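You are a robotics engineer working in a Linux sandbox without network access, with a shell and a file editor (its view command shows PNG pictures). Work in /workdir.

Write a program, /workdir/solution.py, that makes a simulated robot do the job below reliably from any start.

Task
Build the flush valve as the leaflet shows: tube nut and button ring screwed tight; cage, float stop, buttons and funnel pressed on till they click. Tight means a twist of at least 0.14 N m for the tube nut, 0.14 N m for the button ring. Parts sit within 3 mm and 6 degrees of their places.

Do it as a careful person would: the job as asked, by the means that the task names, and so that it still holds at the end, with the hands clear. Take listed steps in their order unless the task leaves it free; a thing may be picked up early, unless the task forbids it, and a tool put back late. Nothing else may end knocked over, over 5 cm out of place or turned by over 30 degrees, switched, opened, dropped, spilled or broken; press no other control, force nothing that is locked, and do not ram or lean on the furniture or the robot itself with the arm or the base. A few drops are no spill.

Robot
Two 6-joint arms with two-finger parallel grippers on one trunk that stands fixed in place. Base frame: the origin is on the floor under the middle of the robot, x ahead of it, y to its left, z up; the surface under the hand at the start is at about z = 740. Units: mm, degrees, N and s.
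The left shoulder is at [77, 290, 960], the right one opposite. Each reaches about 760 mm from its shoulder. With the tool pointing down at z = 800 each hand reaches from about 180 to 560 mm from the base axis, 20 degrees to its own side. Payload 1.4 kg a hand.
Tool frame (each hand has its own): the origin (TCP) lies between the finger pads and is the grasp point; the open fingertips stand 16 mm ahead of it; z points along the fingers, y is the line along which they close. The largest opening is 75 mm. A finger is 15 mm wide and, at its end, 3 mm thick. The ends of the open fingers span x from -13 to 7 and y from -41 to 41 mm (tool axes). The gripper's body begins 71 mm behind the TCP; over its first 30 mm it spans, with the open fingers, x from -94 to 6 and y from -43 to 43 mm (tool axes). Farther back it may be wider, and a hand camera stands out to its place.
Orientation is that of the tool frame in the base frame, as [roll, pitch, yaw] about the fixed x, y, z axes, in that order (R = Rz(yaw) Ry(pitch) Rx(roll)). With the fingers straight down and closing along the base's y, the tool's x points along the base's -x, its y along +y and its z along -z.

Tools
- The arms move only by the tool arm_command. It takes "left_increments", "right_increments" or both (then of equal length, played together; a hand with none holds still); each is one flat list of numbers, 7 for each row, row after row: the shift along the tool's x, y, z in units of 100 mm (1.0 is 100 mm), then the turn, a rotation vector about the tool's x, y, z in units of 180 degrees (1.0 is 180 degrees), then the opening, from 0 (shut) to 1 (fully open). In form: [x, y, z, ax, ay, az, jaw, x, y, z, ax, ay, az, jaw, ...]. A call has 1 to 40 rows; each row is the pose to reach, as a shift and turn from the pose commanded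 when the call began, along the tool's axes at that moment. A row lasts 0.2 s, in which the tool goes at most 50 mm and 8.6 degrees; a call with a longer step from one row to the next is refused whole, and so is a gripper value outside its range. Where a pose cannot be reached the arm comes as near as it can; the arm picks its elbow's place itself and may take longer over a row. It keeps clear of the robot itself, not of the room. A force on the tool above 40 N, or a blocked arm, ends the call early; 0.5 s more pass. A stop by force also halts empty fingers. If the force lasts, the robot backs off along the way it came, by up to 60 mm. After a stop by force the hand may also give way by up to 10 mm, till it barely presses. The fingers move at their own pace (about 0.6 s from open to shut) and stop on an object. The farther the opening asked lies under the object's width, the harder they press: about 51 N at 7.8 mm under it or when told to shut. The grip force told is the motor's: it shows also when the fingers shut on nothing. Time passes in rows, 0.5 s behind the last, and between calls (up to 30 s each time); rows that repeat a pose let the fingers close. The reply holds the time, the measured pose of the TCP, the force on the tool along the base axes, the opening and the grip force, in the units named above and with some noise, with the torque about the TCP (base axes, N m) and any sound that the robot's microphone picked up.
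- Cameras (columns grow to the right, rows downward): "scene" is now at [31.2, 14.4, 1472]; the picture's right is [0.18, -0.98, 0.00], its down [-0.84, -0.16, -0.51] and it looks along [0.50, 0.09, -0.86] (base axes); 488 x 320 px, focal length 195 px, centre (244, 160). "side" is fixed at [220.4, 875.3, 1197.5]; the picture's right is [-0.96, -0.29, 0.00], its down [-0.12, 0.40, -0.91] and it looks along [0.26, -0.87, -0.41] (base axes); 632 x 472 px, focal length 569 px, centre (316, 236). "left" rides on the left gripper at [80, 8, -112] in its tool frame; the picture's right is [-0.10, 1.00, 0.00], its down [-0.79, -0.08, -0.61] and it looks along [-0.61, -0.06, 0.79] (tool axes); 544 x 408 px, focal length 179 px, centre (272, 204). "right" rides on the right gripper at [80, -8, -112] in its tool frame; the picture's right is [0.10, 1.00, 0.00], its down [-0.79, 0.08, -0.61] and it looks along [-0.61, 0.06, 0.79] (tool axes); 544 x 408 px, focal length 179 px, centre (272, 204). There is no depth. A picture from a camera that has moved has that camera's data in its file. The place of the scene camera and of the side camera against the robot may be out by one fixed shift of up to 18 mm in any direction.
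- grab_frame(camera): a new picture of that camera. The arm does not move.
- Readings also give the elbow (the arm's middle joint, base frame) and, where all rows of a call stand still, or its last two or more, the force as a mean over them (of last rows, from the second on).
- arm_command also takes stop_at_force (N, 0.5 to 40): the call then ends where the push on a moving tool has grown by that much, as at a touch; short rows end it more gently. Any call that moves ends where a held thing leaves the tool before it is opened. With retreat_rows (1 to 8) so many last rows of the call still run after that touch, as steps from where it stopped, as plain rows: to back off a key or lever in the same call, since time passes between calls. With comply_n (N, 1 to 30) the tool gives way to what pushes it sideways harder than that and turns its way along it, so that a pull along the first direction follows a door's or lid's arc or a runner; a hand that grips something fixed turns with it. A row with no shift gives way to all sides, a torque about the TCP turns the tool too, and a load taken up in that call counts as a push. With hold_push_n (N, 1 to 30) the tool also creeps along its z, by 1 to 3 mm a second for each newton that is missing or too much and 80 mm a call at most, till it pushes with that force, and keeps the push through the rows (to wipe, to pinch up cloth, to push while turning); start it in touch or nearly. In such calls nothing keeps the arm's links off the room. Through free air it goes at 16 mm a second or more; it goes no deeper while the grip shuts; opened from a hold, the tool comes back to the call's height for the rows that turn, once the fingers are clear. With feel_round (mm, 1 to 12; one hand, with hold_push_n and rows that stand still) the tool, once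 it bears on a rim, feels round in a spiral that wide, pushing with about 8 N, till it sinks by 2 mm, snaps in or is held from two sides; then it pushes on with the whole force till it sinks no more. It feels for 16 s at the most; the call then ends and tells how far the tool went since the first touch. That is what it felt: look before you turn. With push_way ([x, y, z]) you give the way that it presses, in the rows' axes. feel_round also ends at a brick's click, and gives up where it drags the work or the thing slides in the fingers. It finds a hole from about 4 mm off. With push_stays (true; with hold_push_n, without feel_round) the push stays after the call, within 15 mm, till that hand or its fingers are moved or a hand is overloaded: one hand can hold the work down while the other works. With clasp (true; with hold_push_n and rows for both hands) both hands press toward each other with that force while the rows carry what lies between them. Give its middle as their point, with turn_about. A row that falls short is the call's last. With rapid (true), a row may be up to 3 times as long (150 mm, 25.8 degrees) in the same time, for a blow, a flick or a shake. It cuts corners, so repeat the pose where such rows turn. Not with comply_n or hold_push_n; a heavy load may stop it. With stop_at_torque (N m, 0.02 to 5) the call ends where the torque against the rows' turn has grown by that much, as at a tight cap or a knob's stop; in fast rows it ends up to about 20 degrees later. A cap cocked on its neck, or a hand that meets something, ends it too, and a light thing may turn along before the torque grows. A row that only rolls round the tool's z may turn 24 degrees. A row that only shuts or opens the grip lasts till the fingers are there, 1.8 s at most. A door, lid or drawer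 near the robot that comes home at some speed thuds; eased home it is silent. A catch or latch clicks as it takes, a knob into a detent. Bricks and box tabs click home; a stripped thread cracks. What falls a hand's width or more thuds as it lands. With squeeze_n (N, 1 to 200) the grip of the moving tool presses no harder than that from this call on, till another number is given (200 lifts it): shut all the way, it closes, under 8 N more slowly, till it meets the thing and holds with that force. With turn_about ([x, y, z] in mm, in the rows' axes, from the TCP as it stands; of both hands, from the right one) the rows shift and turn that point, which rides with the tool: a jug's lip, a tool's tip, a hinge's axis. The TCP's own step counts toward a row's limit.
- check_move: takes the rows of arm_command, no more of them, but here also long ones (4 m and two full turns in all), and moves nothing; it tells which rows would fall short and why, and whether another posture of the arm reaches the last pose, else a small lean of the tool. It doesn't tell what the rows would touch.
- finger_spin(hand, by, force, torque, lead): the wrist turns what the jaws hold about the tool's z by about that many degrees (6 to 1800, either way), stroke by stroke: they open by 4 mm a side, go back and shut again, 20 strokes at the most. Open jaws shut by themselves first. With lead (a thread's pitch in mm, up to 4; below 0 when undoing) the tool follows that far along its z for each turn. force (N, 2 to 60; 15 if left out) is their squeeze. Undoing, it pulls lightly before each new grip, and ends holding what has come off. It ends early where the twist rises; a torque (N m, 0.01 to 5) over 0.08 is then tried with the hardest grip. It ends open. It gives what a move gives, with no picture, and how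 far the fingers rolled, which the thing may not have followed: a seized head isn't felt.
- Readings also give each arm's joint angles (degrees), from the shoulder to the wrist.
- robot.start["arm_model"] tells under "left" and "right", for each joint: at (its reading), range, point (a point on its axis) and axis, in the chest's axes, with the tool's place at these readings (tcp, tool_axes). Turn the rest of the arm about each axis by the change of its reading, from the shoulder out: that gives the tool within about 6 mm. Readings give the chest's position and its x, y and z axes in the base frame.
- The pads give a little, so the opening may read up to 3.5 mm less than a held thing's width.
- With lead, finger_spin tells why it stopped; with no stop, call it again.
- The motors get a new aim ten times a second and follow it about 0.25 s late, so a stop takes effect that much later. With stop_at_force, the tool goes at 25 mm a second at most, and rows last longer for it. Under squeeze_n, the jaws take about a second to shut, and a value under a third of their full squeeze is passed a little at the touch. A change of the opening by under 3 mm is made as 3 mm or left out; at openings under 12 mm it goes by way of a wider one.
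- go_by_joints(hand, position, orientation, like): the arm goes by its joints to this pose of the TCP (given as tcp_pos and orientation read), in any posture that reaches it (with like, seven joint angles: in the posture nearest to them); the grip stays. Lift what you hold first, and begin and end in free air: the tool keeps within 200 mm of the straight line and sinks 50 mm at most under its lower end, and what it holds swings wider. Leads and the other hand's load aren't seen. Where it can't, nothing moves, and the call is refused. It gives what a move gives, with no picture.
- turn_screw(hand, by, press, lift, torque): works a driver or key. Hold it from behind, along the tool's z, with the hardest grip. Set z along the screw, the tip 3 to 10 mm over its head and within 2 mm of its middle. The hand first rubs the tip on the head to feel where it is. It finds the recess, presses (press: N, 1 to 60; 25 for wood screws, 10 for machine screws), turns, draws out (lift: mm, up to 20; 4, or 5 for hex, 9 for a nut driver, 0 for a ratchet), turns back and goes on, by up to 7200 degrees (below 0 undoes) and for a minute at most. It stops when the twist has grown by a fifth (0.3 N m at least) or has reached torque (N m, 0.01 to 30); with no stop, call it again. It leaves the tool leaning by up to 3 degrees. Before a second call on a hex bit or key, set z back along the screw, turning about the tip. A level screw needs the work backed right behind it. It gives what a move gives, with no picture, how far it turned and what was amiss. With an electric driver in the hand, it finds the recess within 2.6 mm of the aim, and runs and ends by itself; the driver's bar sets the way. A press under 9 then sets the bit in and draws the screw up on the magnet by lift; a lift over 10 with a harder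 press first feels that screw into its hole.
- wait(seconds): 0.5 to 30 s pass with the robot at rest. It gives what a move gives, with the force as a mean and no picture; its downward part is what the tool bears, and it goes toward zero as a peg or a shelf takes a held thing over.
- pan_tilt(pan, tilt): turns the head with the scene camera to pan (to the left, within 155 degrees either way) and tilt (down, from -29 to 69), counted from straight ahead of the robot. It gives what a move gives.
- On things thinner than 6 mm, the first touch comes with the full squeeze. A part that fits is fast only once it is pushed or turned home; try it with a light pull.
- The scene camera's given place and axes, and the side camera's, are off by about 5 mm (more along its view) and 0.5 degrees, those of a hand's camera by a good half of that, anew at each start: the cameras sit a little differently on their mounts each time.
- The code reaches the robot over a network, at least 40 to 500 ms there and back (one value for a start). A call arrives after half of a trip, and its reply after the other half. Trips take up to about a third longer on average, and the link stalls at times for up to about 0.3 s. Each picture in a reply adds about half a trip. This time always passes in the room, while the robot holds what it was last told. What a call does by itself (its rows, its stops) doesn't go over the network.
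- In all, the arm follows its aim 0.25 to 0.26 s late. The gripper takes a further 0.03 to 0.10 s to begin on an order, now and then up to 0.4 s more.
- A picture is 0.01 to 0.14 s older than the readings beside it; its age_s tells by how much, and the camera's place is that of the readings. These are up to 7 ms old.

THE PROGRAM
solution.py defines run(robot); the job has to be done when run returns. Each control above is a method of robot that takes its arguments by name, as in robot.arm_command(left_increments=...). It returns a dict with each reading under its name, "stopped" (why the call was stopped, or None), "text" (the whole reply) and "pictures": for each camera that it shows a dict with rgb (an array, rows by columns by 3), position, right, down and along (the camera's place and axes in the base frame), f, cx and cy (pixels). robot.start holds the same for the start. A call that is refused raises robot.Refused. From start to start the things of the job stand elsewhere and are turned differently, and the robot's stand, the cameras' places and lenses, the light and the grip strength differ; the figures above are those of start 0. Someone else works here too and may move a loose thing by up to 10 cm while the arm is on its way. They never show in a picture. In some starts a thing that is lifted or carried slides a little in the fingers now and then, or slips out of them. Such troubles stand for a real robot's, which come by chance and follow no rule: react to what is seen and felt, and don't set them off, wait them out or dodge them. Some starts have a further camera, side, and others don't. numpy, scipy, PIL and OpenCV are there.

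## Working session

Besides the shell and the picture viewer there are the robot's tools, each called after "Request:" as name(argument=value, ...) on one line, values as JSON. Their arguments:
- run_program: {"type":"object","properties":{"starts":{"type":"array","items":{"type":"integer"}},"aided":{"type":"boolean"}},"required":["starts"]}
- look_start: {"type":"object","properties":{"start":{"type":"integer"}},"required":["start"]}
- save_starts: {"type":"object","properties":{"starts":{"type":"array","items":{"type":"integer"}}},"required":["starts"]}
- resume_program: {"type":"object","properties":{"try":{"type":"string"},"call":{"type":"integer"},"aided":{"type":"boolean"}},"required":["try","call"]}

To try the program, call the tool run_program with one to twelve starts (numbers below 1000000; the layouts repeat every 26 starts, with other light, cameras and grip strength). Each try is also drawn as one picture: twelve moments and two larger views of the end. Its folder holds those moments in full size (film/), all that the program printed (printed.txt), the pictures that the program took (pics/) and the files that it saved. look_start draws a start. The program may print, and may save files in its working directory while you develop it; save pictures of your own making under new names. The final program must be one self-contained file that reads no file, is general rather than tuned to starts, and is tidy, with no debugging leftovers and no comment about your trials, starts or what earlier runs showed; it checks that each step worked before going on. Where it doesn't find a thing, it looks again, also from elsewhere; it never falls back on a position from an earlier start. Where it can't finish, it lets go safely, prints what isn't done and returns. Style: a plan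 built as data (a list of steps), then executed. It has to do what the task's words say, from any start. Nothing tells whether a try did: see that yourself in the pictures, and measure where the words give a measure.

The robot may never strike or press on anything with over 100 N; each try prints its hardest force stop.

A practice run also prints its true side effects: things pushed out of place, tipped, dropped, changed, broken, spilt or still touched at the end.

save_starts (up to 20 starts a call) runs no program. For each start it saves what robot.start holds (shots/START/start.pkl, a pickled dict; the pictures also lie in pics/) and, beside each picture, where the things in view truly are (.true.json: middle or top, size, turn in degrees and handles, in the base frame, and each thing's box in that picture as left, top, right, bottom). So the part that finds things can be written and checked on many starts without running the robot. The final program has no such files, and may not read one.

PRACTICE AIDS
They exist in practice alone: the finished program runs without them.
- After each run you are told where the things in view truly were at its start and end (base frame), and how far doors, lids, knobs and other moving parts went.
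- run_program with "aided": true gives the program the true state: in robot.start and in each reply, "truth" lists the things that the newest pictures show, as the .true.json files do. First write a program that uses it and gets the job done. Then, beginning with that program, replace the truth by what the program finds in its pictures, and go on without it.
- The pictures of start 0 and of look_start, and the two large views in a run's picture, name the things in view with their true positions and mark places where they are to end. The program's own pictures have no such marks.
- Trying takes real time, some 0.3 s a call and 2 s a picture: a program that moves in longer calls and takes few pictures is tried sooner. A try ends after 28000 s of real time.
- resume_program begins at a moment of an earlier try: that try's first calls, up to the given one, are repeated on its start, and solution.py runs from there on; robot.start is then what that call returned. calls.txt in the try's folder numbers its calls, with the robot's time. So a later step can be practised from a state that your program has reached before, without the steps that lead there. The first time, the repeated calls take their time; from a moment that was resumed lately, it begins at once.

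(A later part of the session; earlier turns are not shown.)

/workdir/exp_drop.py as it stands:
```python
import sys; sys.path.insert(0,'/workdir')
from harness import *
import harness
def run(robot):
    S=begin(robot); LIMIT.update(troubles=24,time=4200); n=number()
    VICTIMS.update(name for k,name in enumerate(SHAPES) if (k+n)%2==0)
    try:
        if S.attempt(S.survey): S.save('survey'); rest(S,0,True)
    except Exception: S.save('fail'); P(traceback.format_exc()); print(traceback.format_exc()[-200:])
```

```bash
cd /workdir && cat src/i_skills.py
```

```text
# ---------------------------------------------------------------- handling parts

WORK_ROOM = Solid(box((-100, 135), (-70, 70), (-10, 300)), box((-120, 180), (-115, 115), (33, 300)))
CARRYING_GRIP, HARDEST_GRIP = 35, 200       # N
SHUT = 1        # mm of opening


def pairing(name, pick, place):
    """The best grasp for both ends of a move: its merit, its index and the index of its heading at the pick."""
    total = pick + (place if name in KEYED else place.max(1, keepdims=True))
    return total.max(), *np.unravel_index(total.argmax(), total.shape)


class Handler(Finder):
    """Picks parts up and puts them down."""

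    def __init__(self, robot):
        super().__init__(robot)
        self.whim = 0.0     # chance in the choice of grasps, so that attempts differ; from 1 on, cramped ones will do

    def level(self, name):
        """A part's pose; a round part is turned about its axis till its x points ahead, or down if it lies."""
        T = self.belief[name]
        return T if name in KEYED else T @ turn('z', 180 + bearing(T[2, :2]) if lying(T) else bearing(T[0, :2]))

    def merits(self, name, T, spare=6, strict=True, **needs):
        """For each hand, the merit of every grasp and heading on the part at T."""
        return {hand: self.grasp_merits(hand, name, T, spare, strict=strict and self.whim < 1, **needs)
                + self.whim * self.random.normal(size=(len(grasps(name)[0]), 1)) for hand in SIDE}

    # ------------------------------------------------------------ room on the table

    def free_spots(self, name, lasting):
        """Spots with room for a part, in turn within reach of both hands and of each; lasting ones spare the site."""
        spots = np.mgrid[200:620:15, -570:571:15].reshape(2, -1).T.astype(float)
        points = np.c_[spots, np.full(len(spots), TABLE + 8)]
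        gaps = [solid.distance(carry(inv(T), points)) - 12 * (carry(T, solid.extremes)[:, 2].max() > TABLE + 40)
                for solid, T in self.standing([name]) + [(WORK_ROOM, self.site)] * lasting]
        gap = np.min(gaps + [self.inside_table(spots) + 15], axis=0)
        gap -= norm(SHAPES[name].extremes[:, :2], axis=1).max()
        merit = np.where(gap > 12, gap.clip(0, 45), -np.inf) - norm(spots - self.belief[name][:2, 3], axis=1) / 30
        reach = np.array([norm(spots - shoulder(hand)[:2], axis=1) for hand in SIDE])
        left, right = (abs(reach - 360) - 50).clip(0)
        both, chosen = (reach.max(0) - 450).clip(0) / 2 + (280 - reach.min(0)).clip(0), []
        for cost in (both, left, right, both, left, right):
            for k in best_first(merit - cost)[:1]:
                chosen.append(spots[k])
                merit[norm(spots - spots[k], axis=1) < 70] = -np.inf
        return chosen

    def spread_out(self, name, spots, rest):
        """The poses, at these spots and turned every way, in which a part that rests so is clear of everything."""
        poses = np.array([shift(*spot) @ turn('z', yaw) @ rest for spot in spots for yaw in range(0, 360, 45)])
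        return [T for T in poses if clearance(SHAPES[name], T[None], self.standing([name]))[0] > 10
                and self.inside_table(carry(T, SHAPES[name].extremes)[:, :2]).min() > 15]

    def stages(self, name, lasting=False):
        """Free poses for a part on the table, in batches: standing, then lying or turned."""
        spots, (upright, *others) = self.free_spots(name, lasting), rests(name)
        turned = [upright] if name in KEYED else [R for R in others if lying(R)]
        yield [shift(*spot) @ R for spot in spots for R in [upright] + [R for R in others if not lying(R)] * lasting]
        yield [T for R in turned for T in self.spread_out(name, spots, R)[:24]]

    def crowding(self, site):
        """The parts that lie where the valve would stand at that site."""
        return [name for name in self.parts() if name != 'foot' and not self.belief.parent[name]
                and WORK_ROOM.distance(carry(inv(site) @ self.belief[name], SHAPES[name].extremes)).min() < 0]

    def choose_site(self):
        """Where the foot shall stand: across the robot, with the socket well within reach of one hand."""
        options = []
        for hand, side in SIDE.items():
            for x, y in np.mgrid[280:501:15, 30:241:15].reshape(2, -1).T:
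                site = shift(x, y * side, TABLE) @ turn('z', 90 * side)
                near = norm(carry(site, [SOCKET_X, 0, 0])[:2] - shoulder(hand)[:2])
                far = norm(site[:2, 3] - shoulder(OTHER[hand])[:2])
                if (290 < near < 385 and self.inside_table(carry(site, SHAPES['foot'].corners)[:, :2]).min() > 25
                        and clearance(WORK_ROOM, site[None], self.fixtures)[0] > 0):
                    options.append((abs(near - 330) / 25 + max(far - 450, 0) / 50 + len(self.crowding(site)), site))
        if not options:
            raise Trouble('there is no room on the table')
        return min(options, key=lambda option: option[0])[1]

    # ------------------------------------------------------------ taking

    def confirm(self, hand, name):
        """Makes sure that a part is still about where it is believed to be."""
        if not any(self.sees(hand, name) for _ in range(2)):
            self.lose(self.bottom(name))
            raise Trouble('the %s is not where it was' % name)

    def miss(self, hand, T):
        return (self.belief[hand] - T)[:3, 3]

    def grasp_pose(self, name, grasp, heading):
        """Where the tool has to be to grasp the part as it is now believed to rest."""
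        T = self.level(name)
        if name not in KEYED and tilt(T) < 20:
            T = shift(*carry(T, [0, 0, grasp.height])) @ shift(z=-grasp.height)
        return T @ grasp.tool(heading)

    def holds(self, hand):
        """Whether the part is between the fingers; slack ones feel for it."""
        name, grasp = self.held[hand]
        if self.arms.squeeze(hand) < 0.35:
            self.arms.grip(hand, 0, 2.5)
        return self.arms.opening(hand) > grasp.width * (0.75 if SHAPES[name].give else 1) - 6.5

    def clamp(self, hand, squeeze=CARRYING_GRIP):
        """Shuts the hand on its part; one that gives is only just pinched, so that it stays round."""
        name, grasp = self.held[hand]
        if SHAPES[name].give and grasp.mounts:
            self.arms.grip(hand, grasp.width - 2.8)
        else:
            self.arms.grip(hand, 0, squeeze)

    def close_on(self, hand, name, grasp, heading, squeeze):
        """Brings the open hand down round a part and shuts it."""
        arms = self.arms
        for slack in (1.3, 1.3, 1.7, 2.1, 2.6, 3.2):
            arms.line(hand, self.grasp_pose(name, grasp, heading), mm=16)
            self.confirm(hand, name)
            miss = self.miss(hand, self.grasp_pose(name, grasp, heading))
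            there = (abs(miss) < [slack, slack, slack + 0.2]).all()
            if there or norm(miss) > 15:
                break
        if not there:
            raise Trouble('the %s hand does not get round the %s' % (hand, name))
        self.held[hand] = name, grasp
        self.clamp(hand, squeeze)
        if not self.holds(hand) or arms.opening(hand) > grasp.width + 2:
            raise Trouble('the fingers missed the %s' % name)

    def seize(self, hand, name, grasp, heading, squeeze=CARRYING_GRIP, spare=6):
        """Goes to a part, makes sure that it is still there, and shuts the hand on it."""
        arms, target = self.arms, self.grasp_pose(name, grasp, heading)
        over = carry(self.belief[name], SHAPES[name].extremes)[:, 2].max() - target[2, 3] + 16
        self.make_way(hand, [target, shift(z=40) @ target], grasp.opening(spare))
        self.travel(hand, lifted(target, min(over + 14, 60)), grasp.opening(spare))
        self.confirm(hand, name)
        target = self.grasp_pose(name, grasp, heading)
        if norm(self.miss(hand, target)[:2]) > 2.5:
            arms.line(hand, lifted(target, min(over + 4, 55)))
        self.close_on(hand, name, grasp, heading, squeeze)

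    def take(self, hand, name, grasp):
        """Takes in that the fingers have centred the part and now carry it."""
        belief = self.belief
        belief.attach(name, hand)
        belief.loosen(name, spread([0.4, 2, 0.3], [2, 0.6, 0.6 if name in KEYED else 2]), grasp.pads)
        belief.pin(name, lambda T: np.r_[carry(T, [0, 0, grasp.height])[1], T[1, 2]], [0.2, 0.01])

    def pick(self, hand, name, grasp, heading):
        """Lifts a part; a soft one that gives way under the fingers is first gripped anew from another side."""
        self.seize(hand, name, grasp, heading)
        if SHAPES[name].give and grasp.mounts and self.arms.squeeze(hand) < 4:
            headings = heading + np.array([-45, -35, 35, 45])
            merit = self.ease_of(hand, self.grasp_pose(name, grasp, headings), self.standing([name]), grasp.opening(6))
            for k in best_first(merit)[:1]:
                self.let_go(hand, 15)
                self.seize(hand, name, grasp, headings[k])
        self.take(hand, name, grasp)
        self.arms.line(hand, shift(z=30) @ self.belief[hand], mm=20)
        self.check_held(hand)

    def between_pads(self, hand):
        """Whether the fingers reach the held part where it is believed to be."""
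        name, grasp = self.held[hand]
        pad = np.array([(PAD_X, grasp.width / 2, z) for z in (0, 5, 10, 15)])
        return SHAPES[name].distance(carry(inv(self.belief.local[name]), pad)).min() < 3

    def check_held(self, hand, viewers=(), doubts=()):
        """Looks at the part in the fingers; it is taken to have slid if the pictures together speak for that."""
        (name, grasp), belief = self.held[hand], self.belief
        if not self.holds(hand):
            raise Trouble('the %s has slipped out of the fingers' % name)
        pictures = [(self.shoot(viewer), viewer) for viewer in (hand, *viewers)]
        before, best, outcome = belief.copy(), None, None
        for sunk, doubt, enough in ((0, 0, 0.65), (0, 1, 0.5), (0, 2.5, 0.5), (11, 1, 0.5), (21, 1, 0)):
            belief.become(before.copy())
            belief.local[name] = shift(*-sunk * belief[hand][2, :3] * [1, 0, 1]) @ belief.local[name]
            belief.loosen(name, doubt * spread([4, 0.2, 4], [0.5, 6, 1]), grasp.pads)
            ratings = {picture: self.study(picture, viewer, *doubts).get(name) for picture, viewer in pictures}
            shares = {picture: picture.agreement(rating[0], COLOUR[name])
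                      for picture, rating in ratings.items() if rating}
            if outcome is None or (best.keys() <= shares.keys() and min(shares.values()) > FAIR + 0.1
                                   and np.mean([shares[k] - best[k] for k in best]) > 0.12 and self.between_pads(hand)):
                best, outcome = shares, belief.copy()
            if not best or (np.mean([*best.values()]) > enough and min(best.values()) > FAIR):
                break
        belief.become(outcome)

    # ------------------------------------------------------------ putting down

    def tool_for(self, name, T):
        """The tool's pose that puts the held part at T."""
        return T @ inv(self.belief.local[name])

    def best_turn(self, hand, T, **needs):
        """The merit and the turn about its axis with which the held part is best put at T."""
        name, grasp = self.held[hand]
        turns = turn('z', np.zeros(1) if name in KEYED else np.arange(0, 360, 5.0))
        poses = self.tool_for(name, shift(z=2.5) @ T @ turns)
        merit = self.ease_of(hand, poses, self.standing(), grasp.opening(4), strict=False, **needs)
        return merit.max(), turns[merit.argmax()]

    def spin_for(self, hand, T, **needs):
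        merit, spin = self.best_turn(hand, T, **needs)
        if not np.isfinite(merit):
            raise Trouble('the %s cannot be put there as it is held' % self.held[hand][0])
        return spin

    def carry_to(self, hand, T):
        name, grasp = self.held[hand]
        self.make_way(hand, [self.tool_for(name, T)])
        self.travel(hand, self.tool_for(name, T))
        self.belief.loosen(name, spread([0.5, 0.1, 0.5], [0.1, 1, 0.1]), grasp.pads)

    def let_go(self, hand, rise=35):
        arms = self.arms
        arms.line(hand, self.belief[hand], hold=2)
        arms.grip(hand, self.held.pop(hand)[1].opening(4))
        arms.line(hand, lifted(self.belief[hand], rise), mm=20)

    def put_down(self, hand, T):
        arms, belief, name = self.arms, self.belief, self.held[hand][0]
        T = T @ self.spin_for(hand, T)
        self.carry_to(hand, shift(z=25) @ T)
        self.check_held(hand)
        arms.line(hand, self.tool_for(name, shift(z=6) @ T), mm=16)
        arms.line(hand, self.tool_for(name, shift(z=-2.5) @ T), mm=4, touch=True)
        belief.attach(name, None)
        belief.loosen(name, spread([1, 1, 2], 2))
        self.settle(name)
        self.let_go(hand)
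        self.confirm(hand, name)

    def put_aside(self, hand):
        """Puts the held part down wherever that is easiest."""
        for batch in self.stages(self.held[hand][0]):
            rated = [(self.best_turn(hand, T)[0], T) for T in batch]
            merit, T = max(rated, key=lambda option: option[0], default=(-np.inf, None))
            if np.isfinite(merit):
                return self.put_down(hand, T)
        raise Trouble('there is no place to put the %s down' % self.held[hand][0])

    # ------------------------------------------------------------ whole moves

    def strokes(self, name):
        """The straight pushes that bring a part into the open: their merit, the hand, and its first and last poses."""
        T, solid, others = self.belief[name], SHAPES[name], self.standing([name])
        middle, top = carry(T, solid.middle), carry(T, solid.extremes)[:, 2].max()
        heading, lean = np.mgrid[-180:180:30, -15:46:20].reshape(2, -1)
        for way in turn('z', np.arange(0, 360, 15))[:, :3, 0]:
            track = shift(*np.outer(way, [0, 5, 15, 30, 50])) @ T
            gaps, end = clearance(solid, track, others), middle + 50 * way
            if (np.diff(gaps) < -1.5).any() or self.inside_table(end[:2]) < solid.radius + 20:
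                continue
            for z, short in product((min(middle[2], TABLE + 12), min(top - 5, TABLE + 30)), (4, 9)):
                line = np.r_[middle[:2], z] + np.outer(np.arange(-120, 1), way)
                for tip in line[solid.distance(carry(inv(T), line)) < short][:1]:
                    first = shift(*tip) @ down(heading, lean) @ shift(-2.5, 0, -16)
                    for hand in SIDE:
                        merit = np.min([self.ease_of(hand, shift(*mm * way) @ first, near, SHUT, strict=False)
                                        for mm, near in ((0, self.standing()), (25, others), (55, others))], axis=0)
                        for k in best_first(merit)[:1]:
                            worth = merit[k] + (gaps[-1] - abs(norm((end - shoulder(hand))[:2]) - 360) / 4) / 2
                            yield worth, hand, first[k], shift(*55 * way) @ first[k]

    def no_grasp(self, name):
        """Ends an attempt for want of a grasp; as a last resort the shut fingertips push the part into the open."""
        strokes, before = list(self.strokes(name)) if self.whim == 1 else [], self.belief[name]
        if strokes:
            _, hand, first, last = max(strokes, key=lambda stroke: stroke[0])
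            self.make_way(hand, [first, last], SHUT)
            self.travel(hand, lifted(first, 40), SHUT)
            self.look(hand)
            amend = shift(*carry(self.belief[name] - before, SHAPES[name].middle)[:2])
            for T, mm in ((first, 10), (last, 5), (lifted(last, 40), 15)):
                self.arms.line(hand, amend @ T, mm=mm, touch=T is last)
            self.dropped(name)
        raise Trouble('no grasp brings the %s nearer to its place' % name)

    def next_move(self, name, goals):
        """The first move on the best way to one of the goals, by way of the table if need be.

        A goal is a pose (None for the part's seat) with its merits.  Returns the hand, the grasp, its heading, the pose
        to take the part to, and whether that is a goal.
        """
        start, staged = self.merits(name, self.level(name)), []
        nodes = ends = [(T, merits, 0.0) for T, merits in goals]
        for batch in ([], *self.stages(name)):
            staged += [(T, self.merits(name, T)) for T in batch]
            for _ in range(2):
                nodes = ends + [(T, m, max(worth + pairing(name, m[h], n[h])[0] - 3
                                           for _, n, worth in nodes for h in SIDE)) for T, m in staged]
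            total, hand, T, merits, worth = max(((worth + pairing(name, start[h], m[h])[0], h, T, m, worth)
                                                 for T, m, worth in nodes for h in SIDE), key=lambda option: option[0])
            if total > (-16 if batch else -8):
                break
        if not np.isfinite(total):
            self.no_grasp(name)
        _, k, heading = pairing(name, start[hand], merits[hand])
        return hand, grasps(name)[0][k], HEADINGS[heading], T, worth == 0

    def tumble(self, name):
        """Turns a part that is upside down towards upright, and lets it go just over the table."""
        every = [Grasp(lean, *UPSIDE_DOWN_GRIPS[name], False) for lean in LEANS if abs(lean) > 100]
        tools, obstacles = np.array([g.tool(HEADINGS) for g in every]), self.standing([name])
        turned = next((R for R in rests(name) if 60 < tilt(R) < tilt(self.belief[name]) - 20),
                      on_table(SHAPES[name], turn('y', 60)))

        def rate(hand, T):
            return self.ease_of(hand, T @ tools, obstacles, every[0].opening(6), strict=False)

        start = {hand: rate(hand, self.level(name)) for hand in SIDE}
        poses = self.spread_out(name, self.free_spots(name, False), turned)[:24]
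        for rise in (4, 12, 24, 40):
            options = [(*pairing(name, start[hand], rate(hand, shift(z=rise) @ T)), hand, shift(z=rise) @ T)
                       for hand in SIDE for T in poses]
            if any(option[0] > -12 - rise / 2 for option in options):
                break
        if not any(np.isfinite(option[0]) for option in options):
            self.no_grasp(name)
        _, k, heading, hand, T = max(options, key=lambda option: option[0])
        self.pick(hand, name, every[k], HEADINGS[heading])
        self.carry_to(hand, T @ self.spin_for(hand, T))
        self.dropped(name)
        self.let_go(hand)
        self.search(name)

    def fetch(self, name, goals):
        """Leaves the part in a hand that can take it to one of the goals(); returns that hand and goal."""
        for _ in range(5):
            if name in self.unproven:
                self.check_ends(name)
            if name in UPSIDE_DOWN_GRIPS and tilt(self.belief[name]) > 120:
                self.tumble(name)
                continue
            hand, grasp, heading, T, last = self.next_move(name, goals())
            self.pick(hand, name, grasp, heading)
            if last:
                return hand, T
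            self.put_down(hand, T)
        raise Trouble('the %s does not get into a good grasp' % name)

    def move(self, name, poses):
        """Takes a part to one of these poses on the table."""
        self.put_down(*self.fetch(name, lambda: [(T, self.merits(name, T)) for T in poses]))

    def clear_away(self, name):
        """Takes a part off the site, if it can be done, in the way that it rests or upright."""
        rest = tilt(self.belief[name])
        self.move(name, [T for batch in self.stages(name, lasting=True) for T in batch
                         if tilt(T) < 1 or abs(tilt(T) - rest) < 10][:14])
```

```bash
cd /workdir && cut -c1-230 b_new.txt
```

```text
023_start14 cpu 69 unsure [('funnel', 0.9)] WRONG [] missing [] yaw -0.2 err 0.5 leaflet 
023_start19 cpu 80 unsure [('button ring', 1.1), ('large button', 0.7)] WRONG [] missing [] yaw -0.7 err 0.4 leaflet 
023_start22 cpu 64 unsure [('nut', 1.1), ('cage', 1.0)] WRONG [('small button', 0, 175)] missing [] yaw 0.1 err 0.5 leaflet 
023_start25 cpu 66 unsure [('foot', 1.1)] WRONG [] missing [] yaw 0.6 err 0.4 leaflet 
023_start7 cpu 61 unsure [('tube', 0.6), ('seal', 0.7), ('small button', 1.1)] WRONG [] missing [] yaw 0.3 err 0.6 leaflet 
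023_start8 cpu 72 unsure [('small button', 0.4)] WRONG [] missing [] yaw 0.8 err 0.4 leaflet 
029_start52 cpu 51 unsure [] WRONG [] missing [] yaw 1.2 err 0.6 leaflet 
029_start53 cpu 68 unsure [] WRONG [('small button', 0, 179)] missing [] yaw 0.3 err 0.5 leaflet [-14.   2.]
029_start54 cpu 63 unsure [] WRONG [] missing [] yaw 0.5 err 0.5 leaflet 
029_start55 cpu 67 unsure [('tube', 1.0), ('nut', 1.0), ('small button', 0.3)] WRONG [('small button', 5, 5)] missing [] yaw 0.3 err 0.8 leaflet 
029_start57 cpu 55 unsure [('tube', 0.6)] WRONG [('small button', 0, 175)] missing [] yaw -0.3 err 0.6 leaflet 
029_start58 cpu 73 unsure [] WRONG [('small button', 1, 177)] missing [] yaw -0.7 err 0.5 leaflet [-9. 13.]
029_start61 cpu 65 unsure [] WRONG [('small button', 0, 177)] missing [] yaw -1.0 err 0.6 leaflet 
030_start63 cpu 68 unsure [] WRONG [] missing [] yaw -0.6 err 0.4 leaflet 
030_start62 cpu 78 unsure [('tube', 0.7), ('nut', 1.1), ('seal', 0.7)] WRONG [] missing [] yaw -0.7 err 0.5 leaflet 
030_start64 cpu 63 unsure [('piston', 0.9), ('cage', 0.9)] WRONG [] missing [] yaw 1.3 err 0.4 leaflet 
030_start65 cpu 68 unsure [] WRONG [] missing [] yaw -0.3 err 0.4 leaflet 
030_start67 cpu 69 unsure [] WRONG [('small button', 1, 156)] missing [] yaw -0.3 err 0.4 leaflet 
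030_start68 cpu 65 unsure [('cover', 1.1)] WRONG [('small button', 1, 179)] missing [] yaw -0.0 err 0.5 leaflet 
032_start56 cpu 73 unsure [] WRONG [('small button', 1, 172)] missing [] yaw 1.0 err 0.5 leaflet 
030_start69 cpu 79 unsure [] WRONG [('small button', 1, 173)] missing [] yaw 0.4 err 0.5 leaflet 
032_start72 cpu 71 unsure [('foot', 1.1)] WRONG [('small button', 2, 32)] missing [] yaw 0.1 err 0.6 leaflet 
032_start70 cpu 76 unsure [('small button', 0.7)] WRONG [('small button', 2, 171)] missing [] yaw 4.6 err 1.1 leaflet 
032_start73 cpu 67 unsure [] WRONG [('small button', 1, 179)] missing [] yaw 1.3 err 0.5 leaflet 
032_start75 cpu 73 unsure [] WRONG [('foot', 5, 12), ('small button', 1, 179)] missing [] yaw 0.3 err 0.8 leaflet 
032_start89 cpu 71 unsure [] WRONG [] missing [] yaw -0.4 err 0.4 leaflet 
032_start90 cpu 72 unsure [('piston', 0.8), ('cage', 0.7), ('small button', 0.6)] WRONG [] missing [] yaw 1.1 err 0.3 leaflet 
033_start59 cpu 60 unsure [('seal', 0.8), ('small button', 1.0)] WRONG [('small button', 8, 10)] missing [] yaw 0.3 err 1.0 leaflet 
033_start60 cpu 66 unsure [] WRONG [] missing [] yaw 0.6 err 0.4 leaflet 
033_start66 cpu 61 unsure [('funnel', 1.2)] WRONG [('small button', 1, 176)] missing [] yaw -0.4 err 0.6 leaflet 
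033_start71 cpu 89 unsure [('button ring', 1.2), ('large button', 0.5)] WRONG [('button ring', 7, 0), ('small button', 2, 19)] missing [] yaw -0.9 err 1.0 leaflet 
033_start74 cpu 81 unsure [('nut', 1.1), ('cage', 1.1)] WRONG [('small button', 1, 164)] missing [] yaw 0.0 err 0.6 leaflet 
033_start76 cpu 79 unsure [] WRONG [('small button', 0, 174)] missing [] yaw -0.3 err 0.4 leaflet [-18.   4.]
033_start77 cpu 79 unsure [('foot', 1.1)] WRONG [] missing [] yaw 0.2 err 0.4 leaflet 
037_start111 cpu 85 unsure [('tube', 0.0), ('seal', 0.9), ('small button', 1.0)] WRONG [('small button', 4, 177)] missing [] yaw -0.1 err 0.8 leaflet 
037_start112 cpu 90 unsure [('large button', 1.1), ('small button', 1.1)] WRONG [('small button', 1, 172)] missing [] yaw 0.7 err 0.5 leaflet 
037_start113 cpu 81 unsure [] WRONG [] missing [] yaw 0.6 err 0.5 leaflet 
037_start114 cpu 82 unsure [('tube', 0.6), ('nut', 0.8), ('seal', 0.8)] WRONG [] missing [] yaw -0.5 err 0.7 leaflet 
037_start115 cpu 71 unsure [] WRONG [] missing [] yaw -0.6 err 0.7 leaflet 
037_start116 cpu 69 unsure [('piston', 0.8), ('cage', 1.1)] WRONG [] missing [] yaw 1.2 err 0.4 leaflet 
037_start117 cpu 56 unsure [] WRONG [] missing [] yaw -0.5 err 0.4 leaflet 
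```

```bash
cd /workdir && cat fk.sh && (time ./fk.sh 14 15) 2>&1 | tail -12 | cut -c1-200; awk 'length>120' core.py | head; cat harness.py | head -150
```

```text
#!/bin/bash
# fake runs over layouts
python3 -c "import dv"
printf '%s\n' "$@" | xargs -P2 -I{} sh -c 'python3 tfake.py {} >/dev/null 2>&1'
for s in "$@"; do echo "== $s $(grep -E '< choose_site' /tmp/fk/x_start$s/log.txt | cut -c22-38) $(grep -E '< next_move|> mount|> move|Error|Trouble:|NoWay:|< watch \(\)|STROKE' /tmp/fk/x_start$s/log.txt | sed -E 's/^ *[0-9.]+ //; s/> (mount|move) ([a-z]+ ?[a-z]*).*/|\2/; s/< next_move \((.)[a-z]+,G\(h[0-9.]+ l([-0-9]+)\),[-0-9.]+,(.).*/\1\2\3/; s/N$//; s/np.float64//g; s/< watch.*/NW/' | tr '\n' ' ')"; done
== 14 T(430,135,740;yaw |seal  l0T |foot  l10T |tube r40 |nut l-30 STROKE left G(h9.5 l-30) ((105.0), (45.0)) |seal l30 |piston l15 |ring float l10 |cage l-45T l10 |side float l45 |float stop l45T l5 
== 15 T(325,45,740;yaw  |seal  r0T |side float l0T |foot  l10T |tube r15 |nut r-30 STROKE left G(h9.5 l-25) ((90.0), (-30.0)) |seal l-15 |piston l5 |ring float l10 |cage l75T l10 |side float l0 |float

real	0m59.959s
user	1m47.880s
sys	0m0.398s
"""dev harness: logging, overlays, checkpoints"""
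from dv import *
import traceback,functools,tab
KNOWN=tuple([h+'_'+k+':' for h in SIDE for k in 'tcp_pos,orientation,contact_force,mean force,ft_torque,opening,gripper_force,joint angles,elbow'.split(',')]+['time_s','chest ','head pan','stops so far'])
INJECT={}; VICTIMS=set()
class Logged:
    def __init__(s,robot,n=0): s.r=robot; s.n=n; s.start=robot.start; s.Refused=robot.Refused; s.t=0; s.truth={}; s.last=robot.start
    def __getattr__(s,k):
        if k.startswith('__') or k=='r': raise AttributeError(k)
        f=getattr(s.r,k)
        def g(**a):
            hit=False
            if k=='arm_command' and INJECT.get('hand') and len(a.get(INJECT['hand']+'_increments',[]))>=7*INJECT['rows']:
                key=INJECT.pop('hand')+'_increments'; R=np.reshape(a[key],(-1,7)); R=R[:max(3,int(round(INJECT['at']*len(R))))]; R[-2:,6]=min(1,(INJECT['width']+14)/75); a[key]=R.ravel().tolist(); hit=True
            s.n+=1; r=f(**a)
            if hit: r=dict(r); r['stopped']='INJECTED: the held thing left the tool'
            pass; s.t=r.get('time_s',s.t); s.last=r
            if r.get('truth'): s.truth={NAME.get(t['name'],t['name']):t for t in r['truth']}
            extra=[l for l in r['text'].split('\n') if l.strip() and not l.startswith(KNOWN) and 'joints allow' not in l and l!=r['stopped']]
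            if k!='grab_frame':
                h='left' if 'left_increments' in a or a.get('hand')=='left' else 'right'
                o={x:y for x,y in a.items() if 'incr' not in x}
                P('    #%d %s %s rows %d'%(s.n,k[:3],h[0],len(a.get(h+'_increments',[]))//7),o or '',ns(r.get(h+'_tcp_pos'),1),'F',ns(r.get(h+'_mean force') or r.get(h+'_contact_force'),0),'M',ns(r.get(h+'_ft_torque'),2),'jaw',r.get(h+'_opening'),ns([r.get(h+'_gripper_force')],1),r['stopped'] or '',' | '.join(extra)[:250])
            return r
        return g
LOG=[None,None]
def ns(v,d): return ' '.join('%.*f'%(d,x) for x in v)
def P(*a):
    if LOG[0] is None: LOG[0]=open('log.txt','w')
    print('%6.1f'%(LOG[1].t if LOG[1] else 0),*a,file=LOG[0],flush=True)
def short(v):
    if isinstance(v,np.ndarray) and v.shape==(4,4): return 'T(%.0f,%.0f,%.0f;yaw %.0f tilt %.0f)'%(*v[:3,3],bearing(v[:2,0]),tilt(v))
    if isinstance(v,np.ndarray) and v.ndim==3: return 'poses'
    if isinstance(v,np.ndarray) and v.ndim==1 and len(v)>3: return '[%.0f..%.0f]'%(v[0],v[-1])
    if isinstance(v,Fit): return v.part
    if isinstance(v,Grasp): return 'G(h%g l%g)'%(v.height,v.lean)
    if isinstance(v,(tuple,list)): return '('+','.join(short(x) for x in v)[:150]+')'
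    if callable(v) or isinstance(v,dict): return '.'
    if isinstance(v,float): return '%.2f'%v
    return str(v)
def traced(cls,names):
    for n in names:
        if not hasattr(cls,n): continue
        def mk(n,f):
            @functools.wraps(f)
            def g(self,*a,**k):
                t=time.process_time(); P('>',n,*map(short,a)); r=f(self,*a,**k)
                if r is not None or time.process_time()-t>3: P('<',n,short(r),'cpu %.1f'%(time.process_time()-t))
                return r
            return g
        setattr(cls,n,mk(n,getattr(cls,n)))
TOP=[c for c in vars(core).values() if isinstance(c,type) and issubclass(c,Scene)][-1]
RNG=np.random.default_rng(abs(hash(os.getcwd()))%999)
class Dev(TOP):
    focus=None
    def study(self,picture,hand,*doubts):
        t=time.process_time(); before=self.belief.copy(); R=super().study(picture,hand,*doubts); B=self.belief; n=self.robot.n
        os.makedirs('ov',exist_ok=True)
        P('  look',hand[0],'#%d'%n,' '.join('%s%s:%d'%(k[:2],k[-2:],100*q) for k,(e,q) in R.items()),'cpu %.1f'%(time.process_time()-t))
        f=doubts[0][0] if doubts else None
        f=self.focus.part if self.focus and (f=='foot' or f is None) else f
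        if f in B:
            extra=''
            if self.focus and self.focus.part==f and norm(self.offset(self.focus)[:2,3])<15:
                O=self.offset(self.focus); extra='seat off %s tilt %s'%(O[:3,3].round(2),deg(O[:2,2]).round(1))
            if B.parent[f] in SIDE: extra+=' in hand %s'%B.local[f][:3,3].round(1)
            P('      ',f,short(B[f]),'moved',(B[f]-before[f])[:3,3].round(1) if f in before else '',extra,'| foot',short(B['foot']) if 'foot' in B else '')
        pickle.dump(dict(shot=dict(f=picture.focal,cx=picture.centre[0]+.5,cy=picture.centre[1]+.5,rgb=picture.rgb.astype(np.uint8),right=picture.stated[:3,0],down=picture.stated[:3,1],along=picture.stated[:3,2],position=picture.stated[:3,3]),
            hand=hand,focus=f,before=small(before),after=small(B,0),doubts=doubts,openings={h:self.arms.opening(h) for h in SIDE},truth=self.robot.truth,rating={k:q for k,(e,q) in R.items()}),open('ov/%04d.pkl'%n,'wb'))
        return R
    def route(self,hand,goal):
        t=time.process_time(); r=super().route(hand,goal)
        if r is None: P('NOROUTE',hand,'start',why(self,hand,self.arms.joints(hand)),'goal',goal.round(),why(self,hand,goal))
        elif time.process_time()-t>2: P('slow route %.1f'%(time.process_time()-t),len(r))
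        return r
    def carry_to(self,hand,T):
        name,g=self.held[hand]
        if name in VICTIMS:
            VICTIMS.discard(name); INJECT.update(hand=hand,rows=6,at=RNG.uniform(.15,.95),width=g.width); builtins.print('%.0f drop'%self.robot.t,name,'%.2f'%INJECT['at'])
        super().carry_to(hand,T); INJECT.pop('hand',None)
    def search(self,*a):
        u=self.unsure(); super().search(*a)
        for n in u:
            t=self.robot.truth.get(n)
            P('FOUND',n,short(self.belief[n]) if n in self.belief else None,'trust %.1f'%self.trust[n],'TRUE',t and (t['centre'],t.get('tilt')))
    def save(self,tag):
        d={k:v for k,v in vars(self).items() if k not in('robot','arms')}; a={k:v for k,v in vars(self.arms).items() if k!='robot'}; a['reply']={k:v for k,v in a['reply'].items() if k!='pictures'}
        pickle.dump((d,a,self.robot.n),open('ck_%s.pkl'%tag.replace(' ','_'),'wb')); P('== checkpoint',tag,'call',self.robot.n)
def small(B,cov=1):
    B=B.copy(); B.cov=B.cov if cov else None; return B
traced(Dev,'tumble look_on_base relocate hover mount twist hollowness check_ends free_hands attempt prepare lose lower put_aside fetch next_move pick put_down move travel watch bring_on press leave screw stroke choose_site close_on park survey search seize hold_foot regrip clear_away recover'.split())
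def begin(robot,ck=None):
    if ck:
        d,a,n=pickle.load(open(ck,'rb')); R=Logged(robot,n); LOG[1]=R; S=Dev.__new__(Dev); vars(S).update(d); S.robot=R; S.arms=Arms.__new__(Arms); vars(S.arms).update(a); S.arms.robot=R; return S
    R=Logged(robot); LOG[1]=R; return Dev(R)
def number(): return int(os.getcwd().split('start')[-1])
def quick_start(S,start):
    B=S.belief
    for n,t in tab.truth(start).items():
        if n in NAME: B.put(NAME[n],None,truepose(t),spread([1,1,.1],[.1,.1,1]) if t['tilt']<45 else spread([1,1,.5],[2,2,2]))
    for h in SIDE: P('cal',S.calibrate(h,Picture(S.robot.start['pictures'][h])))
    for h in SIDE: S.travel(h,PARK[h])
    S.robot.pan_tilt(pan=0,tilt=58)
    S.table,S.leaflet,sc=find_furniture(S.frame('scene')); S.furnish()
    for n in SHAPES: S.trust[n]=SURE+.9
    for h in SIDE:
        s=SIDE[h]
        for x,y,z,hd,ln in [(300,280,940,-10,0),(400,60,940,-10,25)]:
            S.travel(h,shift(x,y*s,z)@down(hd*s,ln)); pic=S.shoot(h); P('cal',S.calibrate(h,pic),B.local[h+' camera'][:3,3]); S.study(pic,h)
        S.park(h)
def why(S,hand,q):
    """gap per solid/obstacle"""
    q=np.atleast_2d(q); names=['tips','body','cam']+[n for n in S.parts() if S.root(n)==hand]+['upper','fore','wrist']
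    obs=list(zip(['wall','leaflet']+[n for n in S.parts() if not S.root(n)],S.standing()))+[('trunk',(TRUNK,np.eye(4)))]+[('other%d'%k,o) for k,o in enumerate(S.other_arm(hand))]
    out=[]
    for n,(s,T) in zip(names,S.arm_solids(hand,q)):
        for m,o in obs:
            if m=='trunk' and n in('upper','fore','wrist'): continue
            g=clearance(s,T,[o]).min()
            if g<19: out.append('%s-%s %.0f'%(n,m,g))
        if headroom(s,T).min()<19: out.append('%s-table %.0f'%(n,headroom(s,T).min()))
    return out
def report(S,start):
    B=S.belief; tr={NAME[n]:t for n,t in tab.truth(start).items() if n in NAME}
    A=np.array([carry(B[n],SHAPES[n].middle)[:2] for n in S.parts()]); Q=np.array([tr[n]['centre'][:2] for n in S.parts()])
    M=cv2.estimateAffinePartial2D(A,Q,method=cv2.LMEDS)[0]; E=norm(A@M[:,:2].T+M[:,2]-Q,axis=1); out=[]
    for n,e in zip(S.parts(),E):
        k=0 if n in KEYED else 2; a=truepose(tr[n])[:3,k]@B[n][:3,k]; a=deg(np.arccos(np.clip(abs(a) if n in REVERSIBLE and n not in KNOBS else a,-1,1)))
        if e>5 or a>12: out.append((n,int(e),int(a)))
    lf=tab.truth(start).get('leaflet'); L=M[:,:2]@carry(S.leaflet,LEAFLET.middle)[:2]+M[:,2]
    return 'WRONG %s missing %s yaw %.1f err %.1f leaflet %s'%(out,[n for n in SHAPES if n not in B],bearing(M[:,0]),E.mean(),(L-lf['centre'][:2]).round() if lf else '')
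import builtins
class Abort(Exception): pass
LIMIT={'troubles':8,'time':3200}; COUNT=[0]
def _print(*a):
    P('PRINT',*a); builtins.print('%.0f'%LOG[1].t,*a); COUNT[0]+=a[0]=='Trouble:'
    if a[0]=='Trouble:' and (COUNT[0]>LIMIT['troubles'] or LOG[1].t>LIMIT['time']): raise Abort()
core.print=_print
_disc=Dev.discover
def disc(self,*a):
    _disc(self,*a); P('  unsure',' '.join('%s:%.1f%s'%(n,self.trust[n],'' if n in self.belief else 'X') for n in self.unsure() if n in a[2]))
Dev.discover=disc
_chart=Dev.chart
def chart(self,tour,overview):
    pickle.dump((tour,overview,self.table,self.leaflet,dict(self.belief.joints),self.mounts),open('tour.pkl','wb')); _chart(self,tour,overview)
    P('RESULT',report(self,number()%26))
Dev.chart=chart
_ff=core.find_furniture
def ff(p): r=_ff(p); P('furniture',short(r)); return r
core.find_furniture=ff
```

```bash
cd /workdir && cp exp_drop.py solution.py
```

```text
(no output)
```

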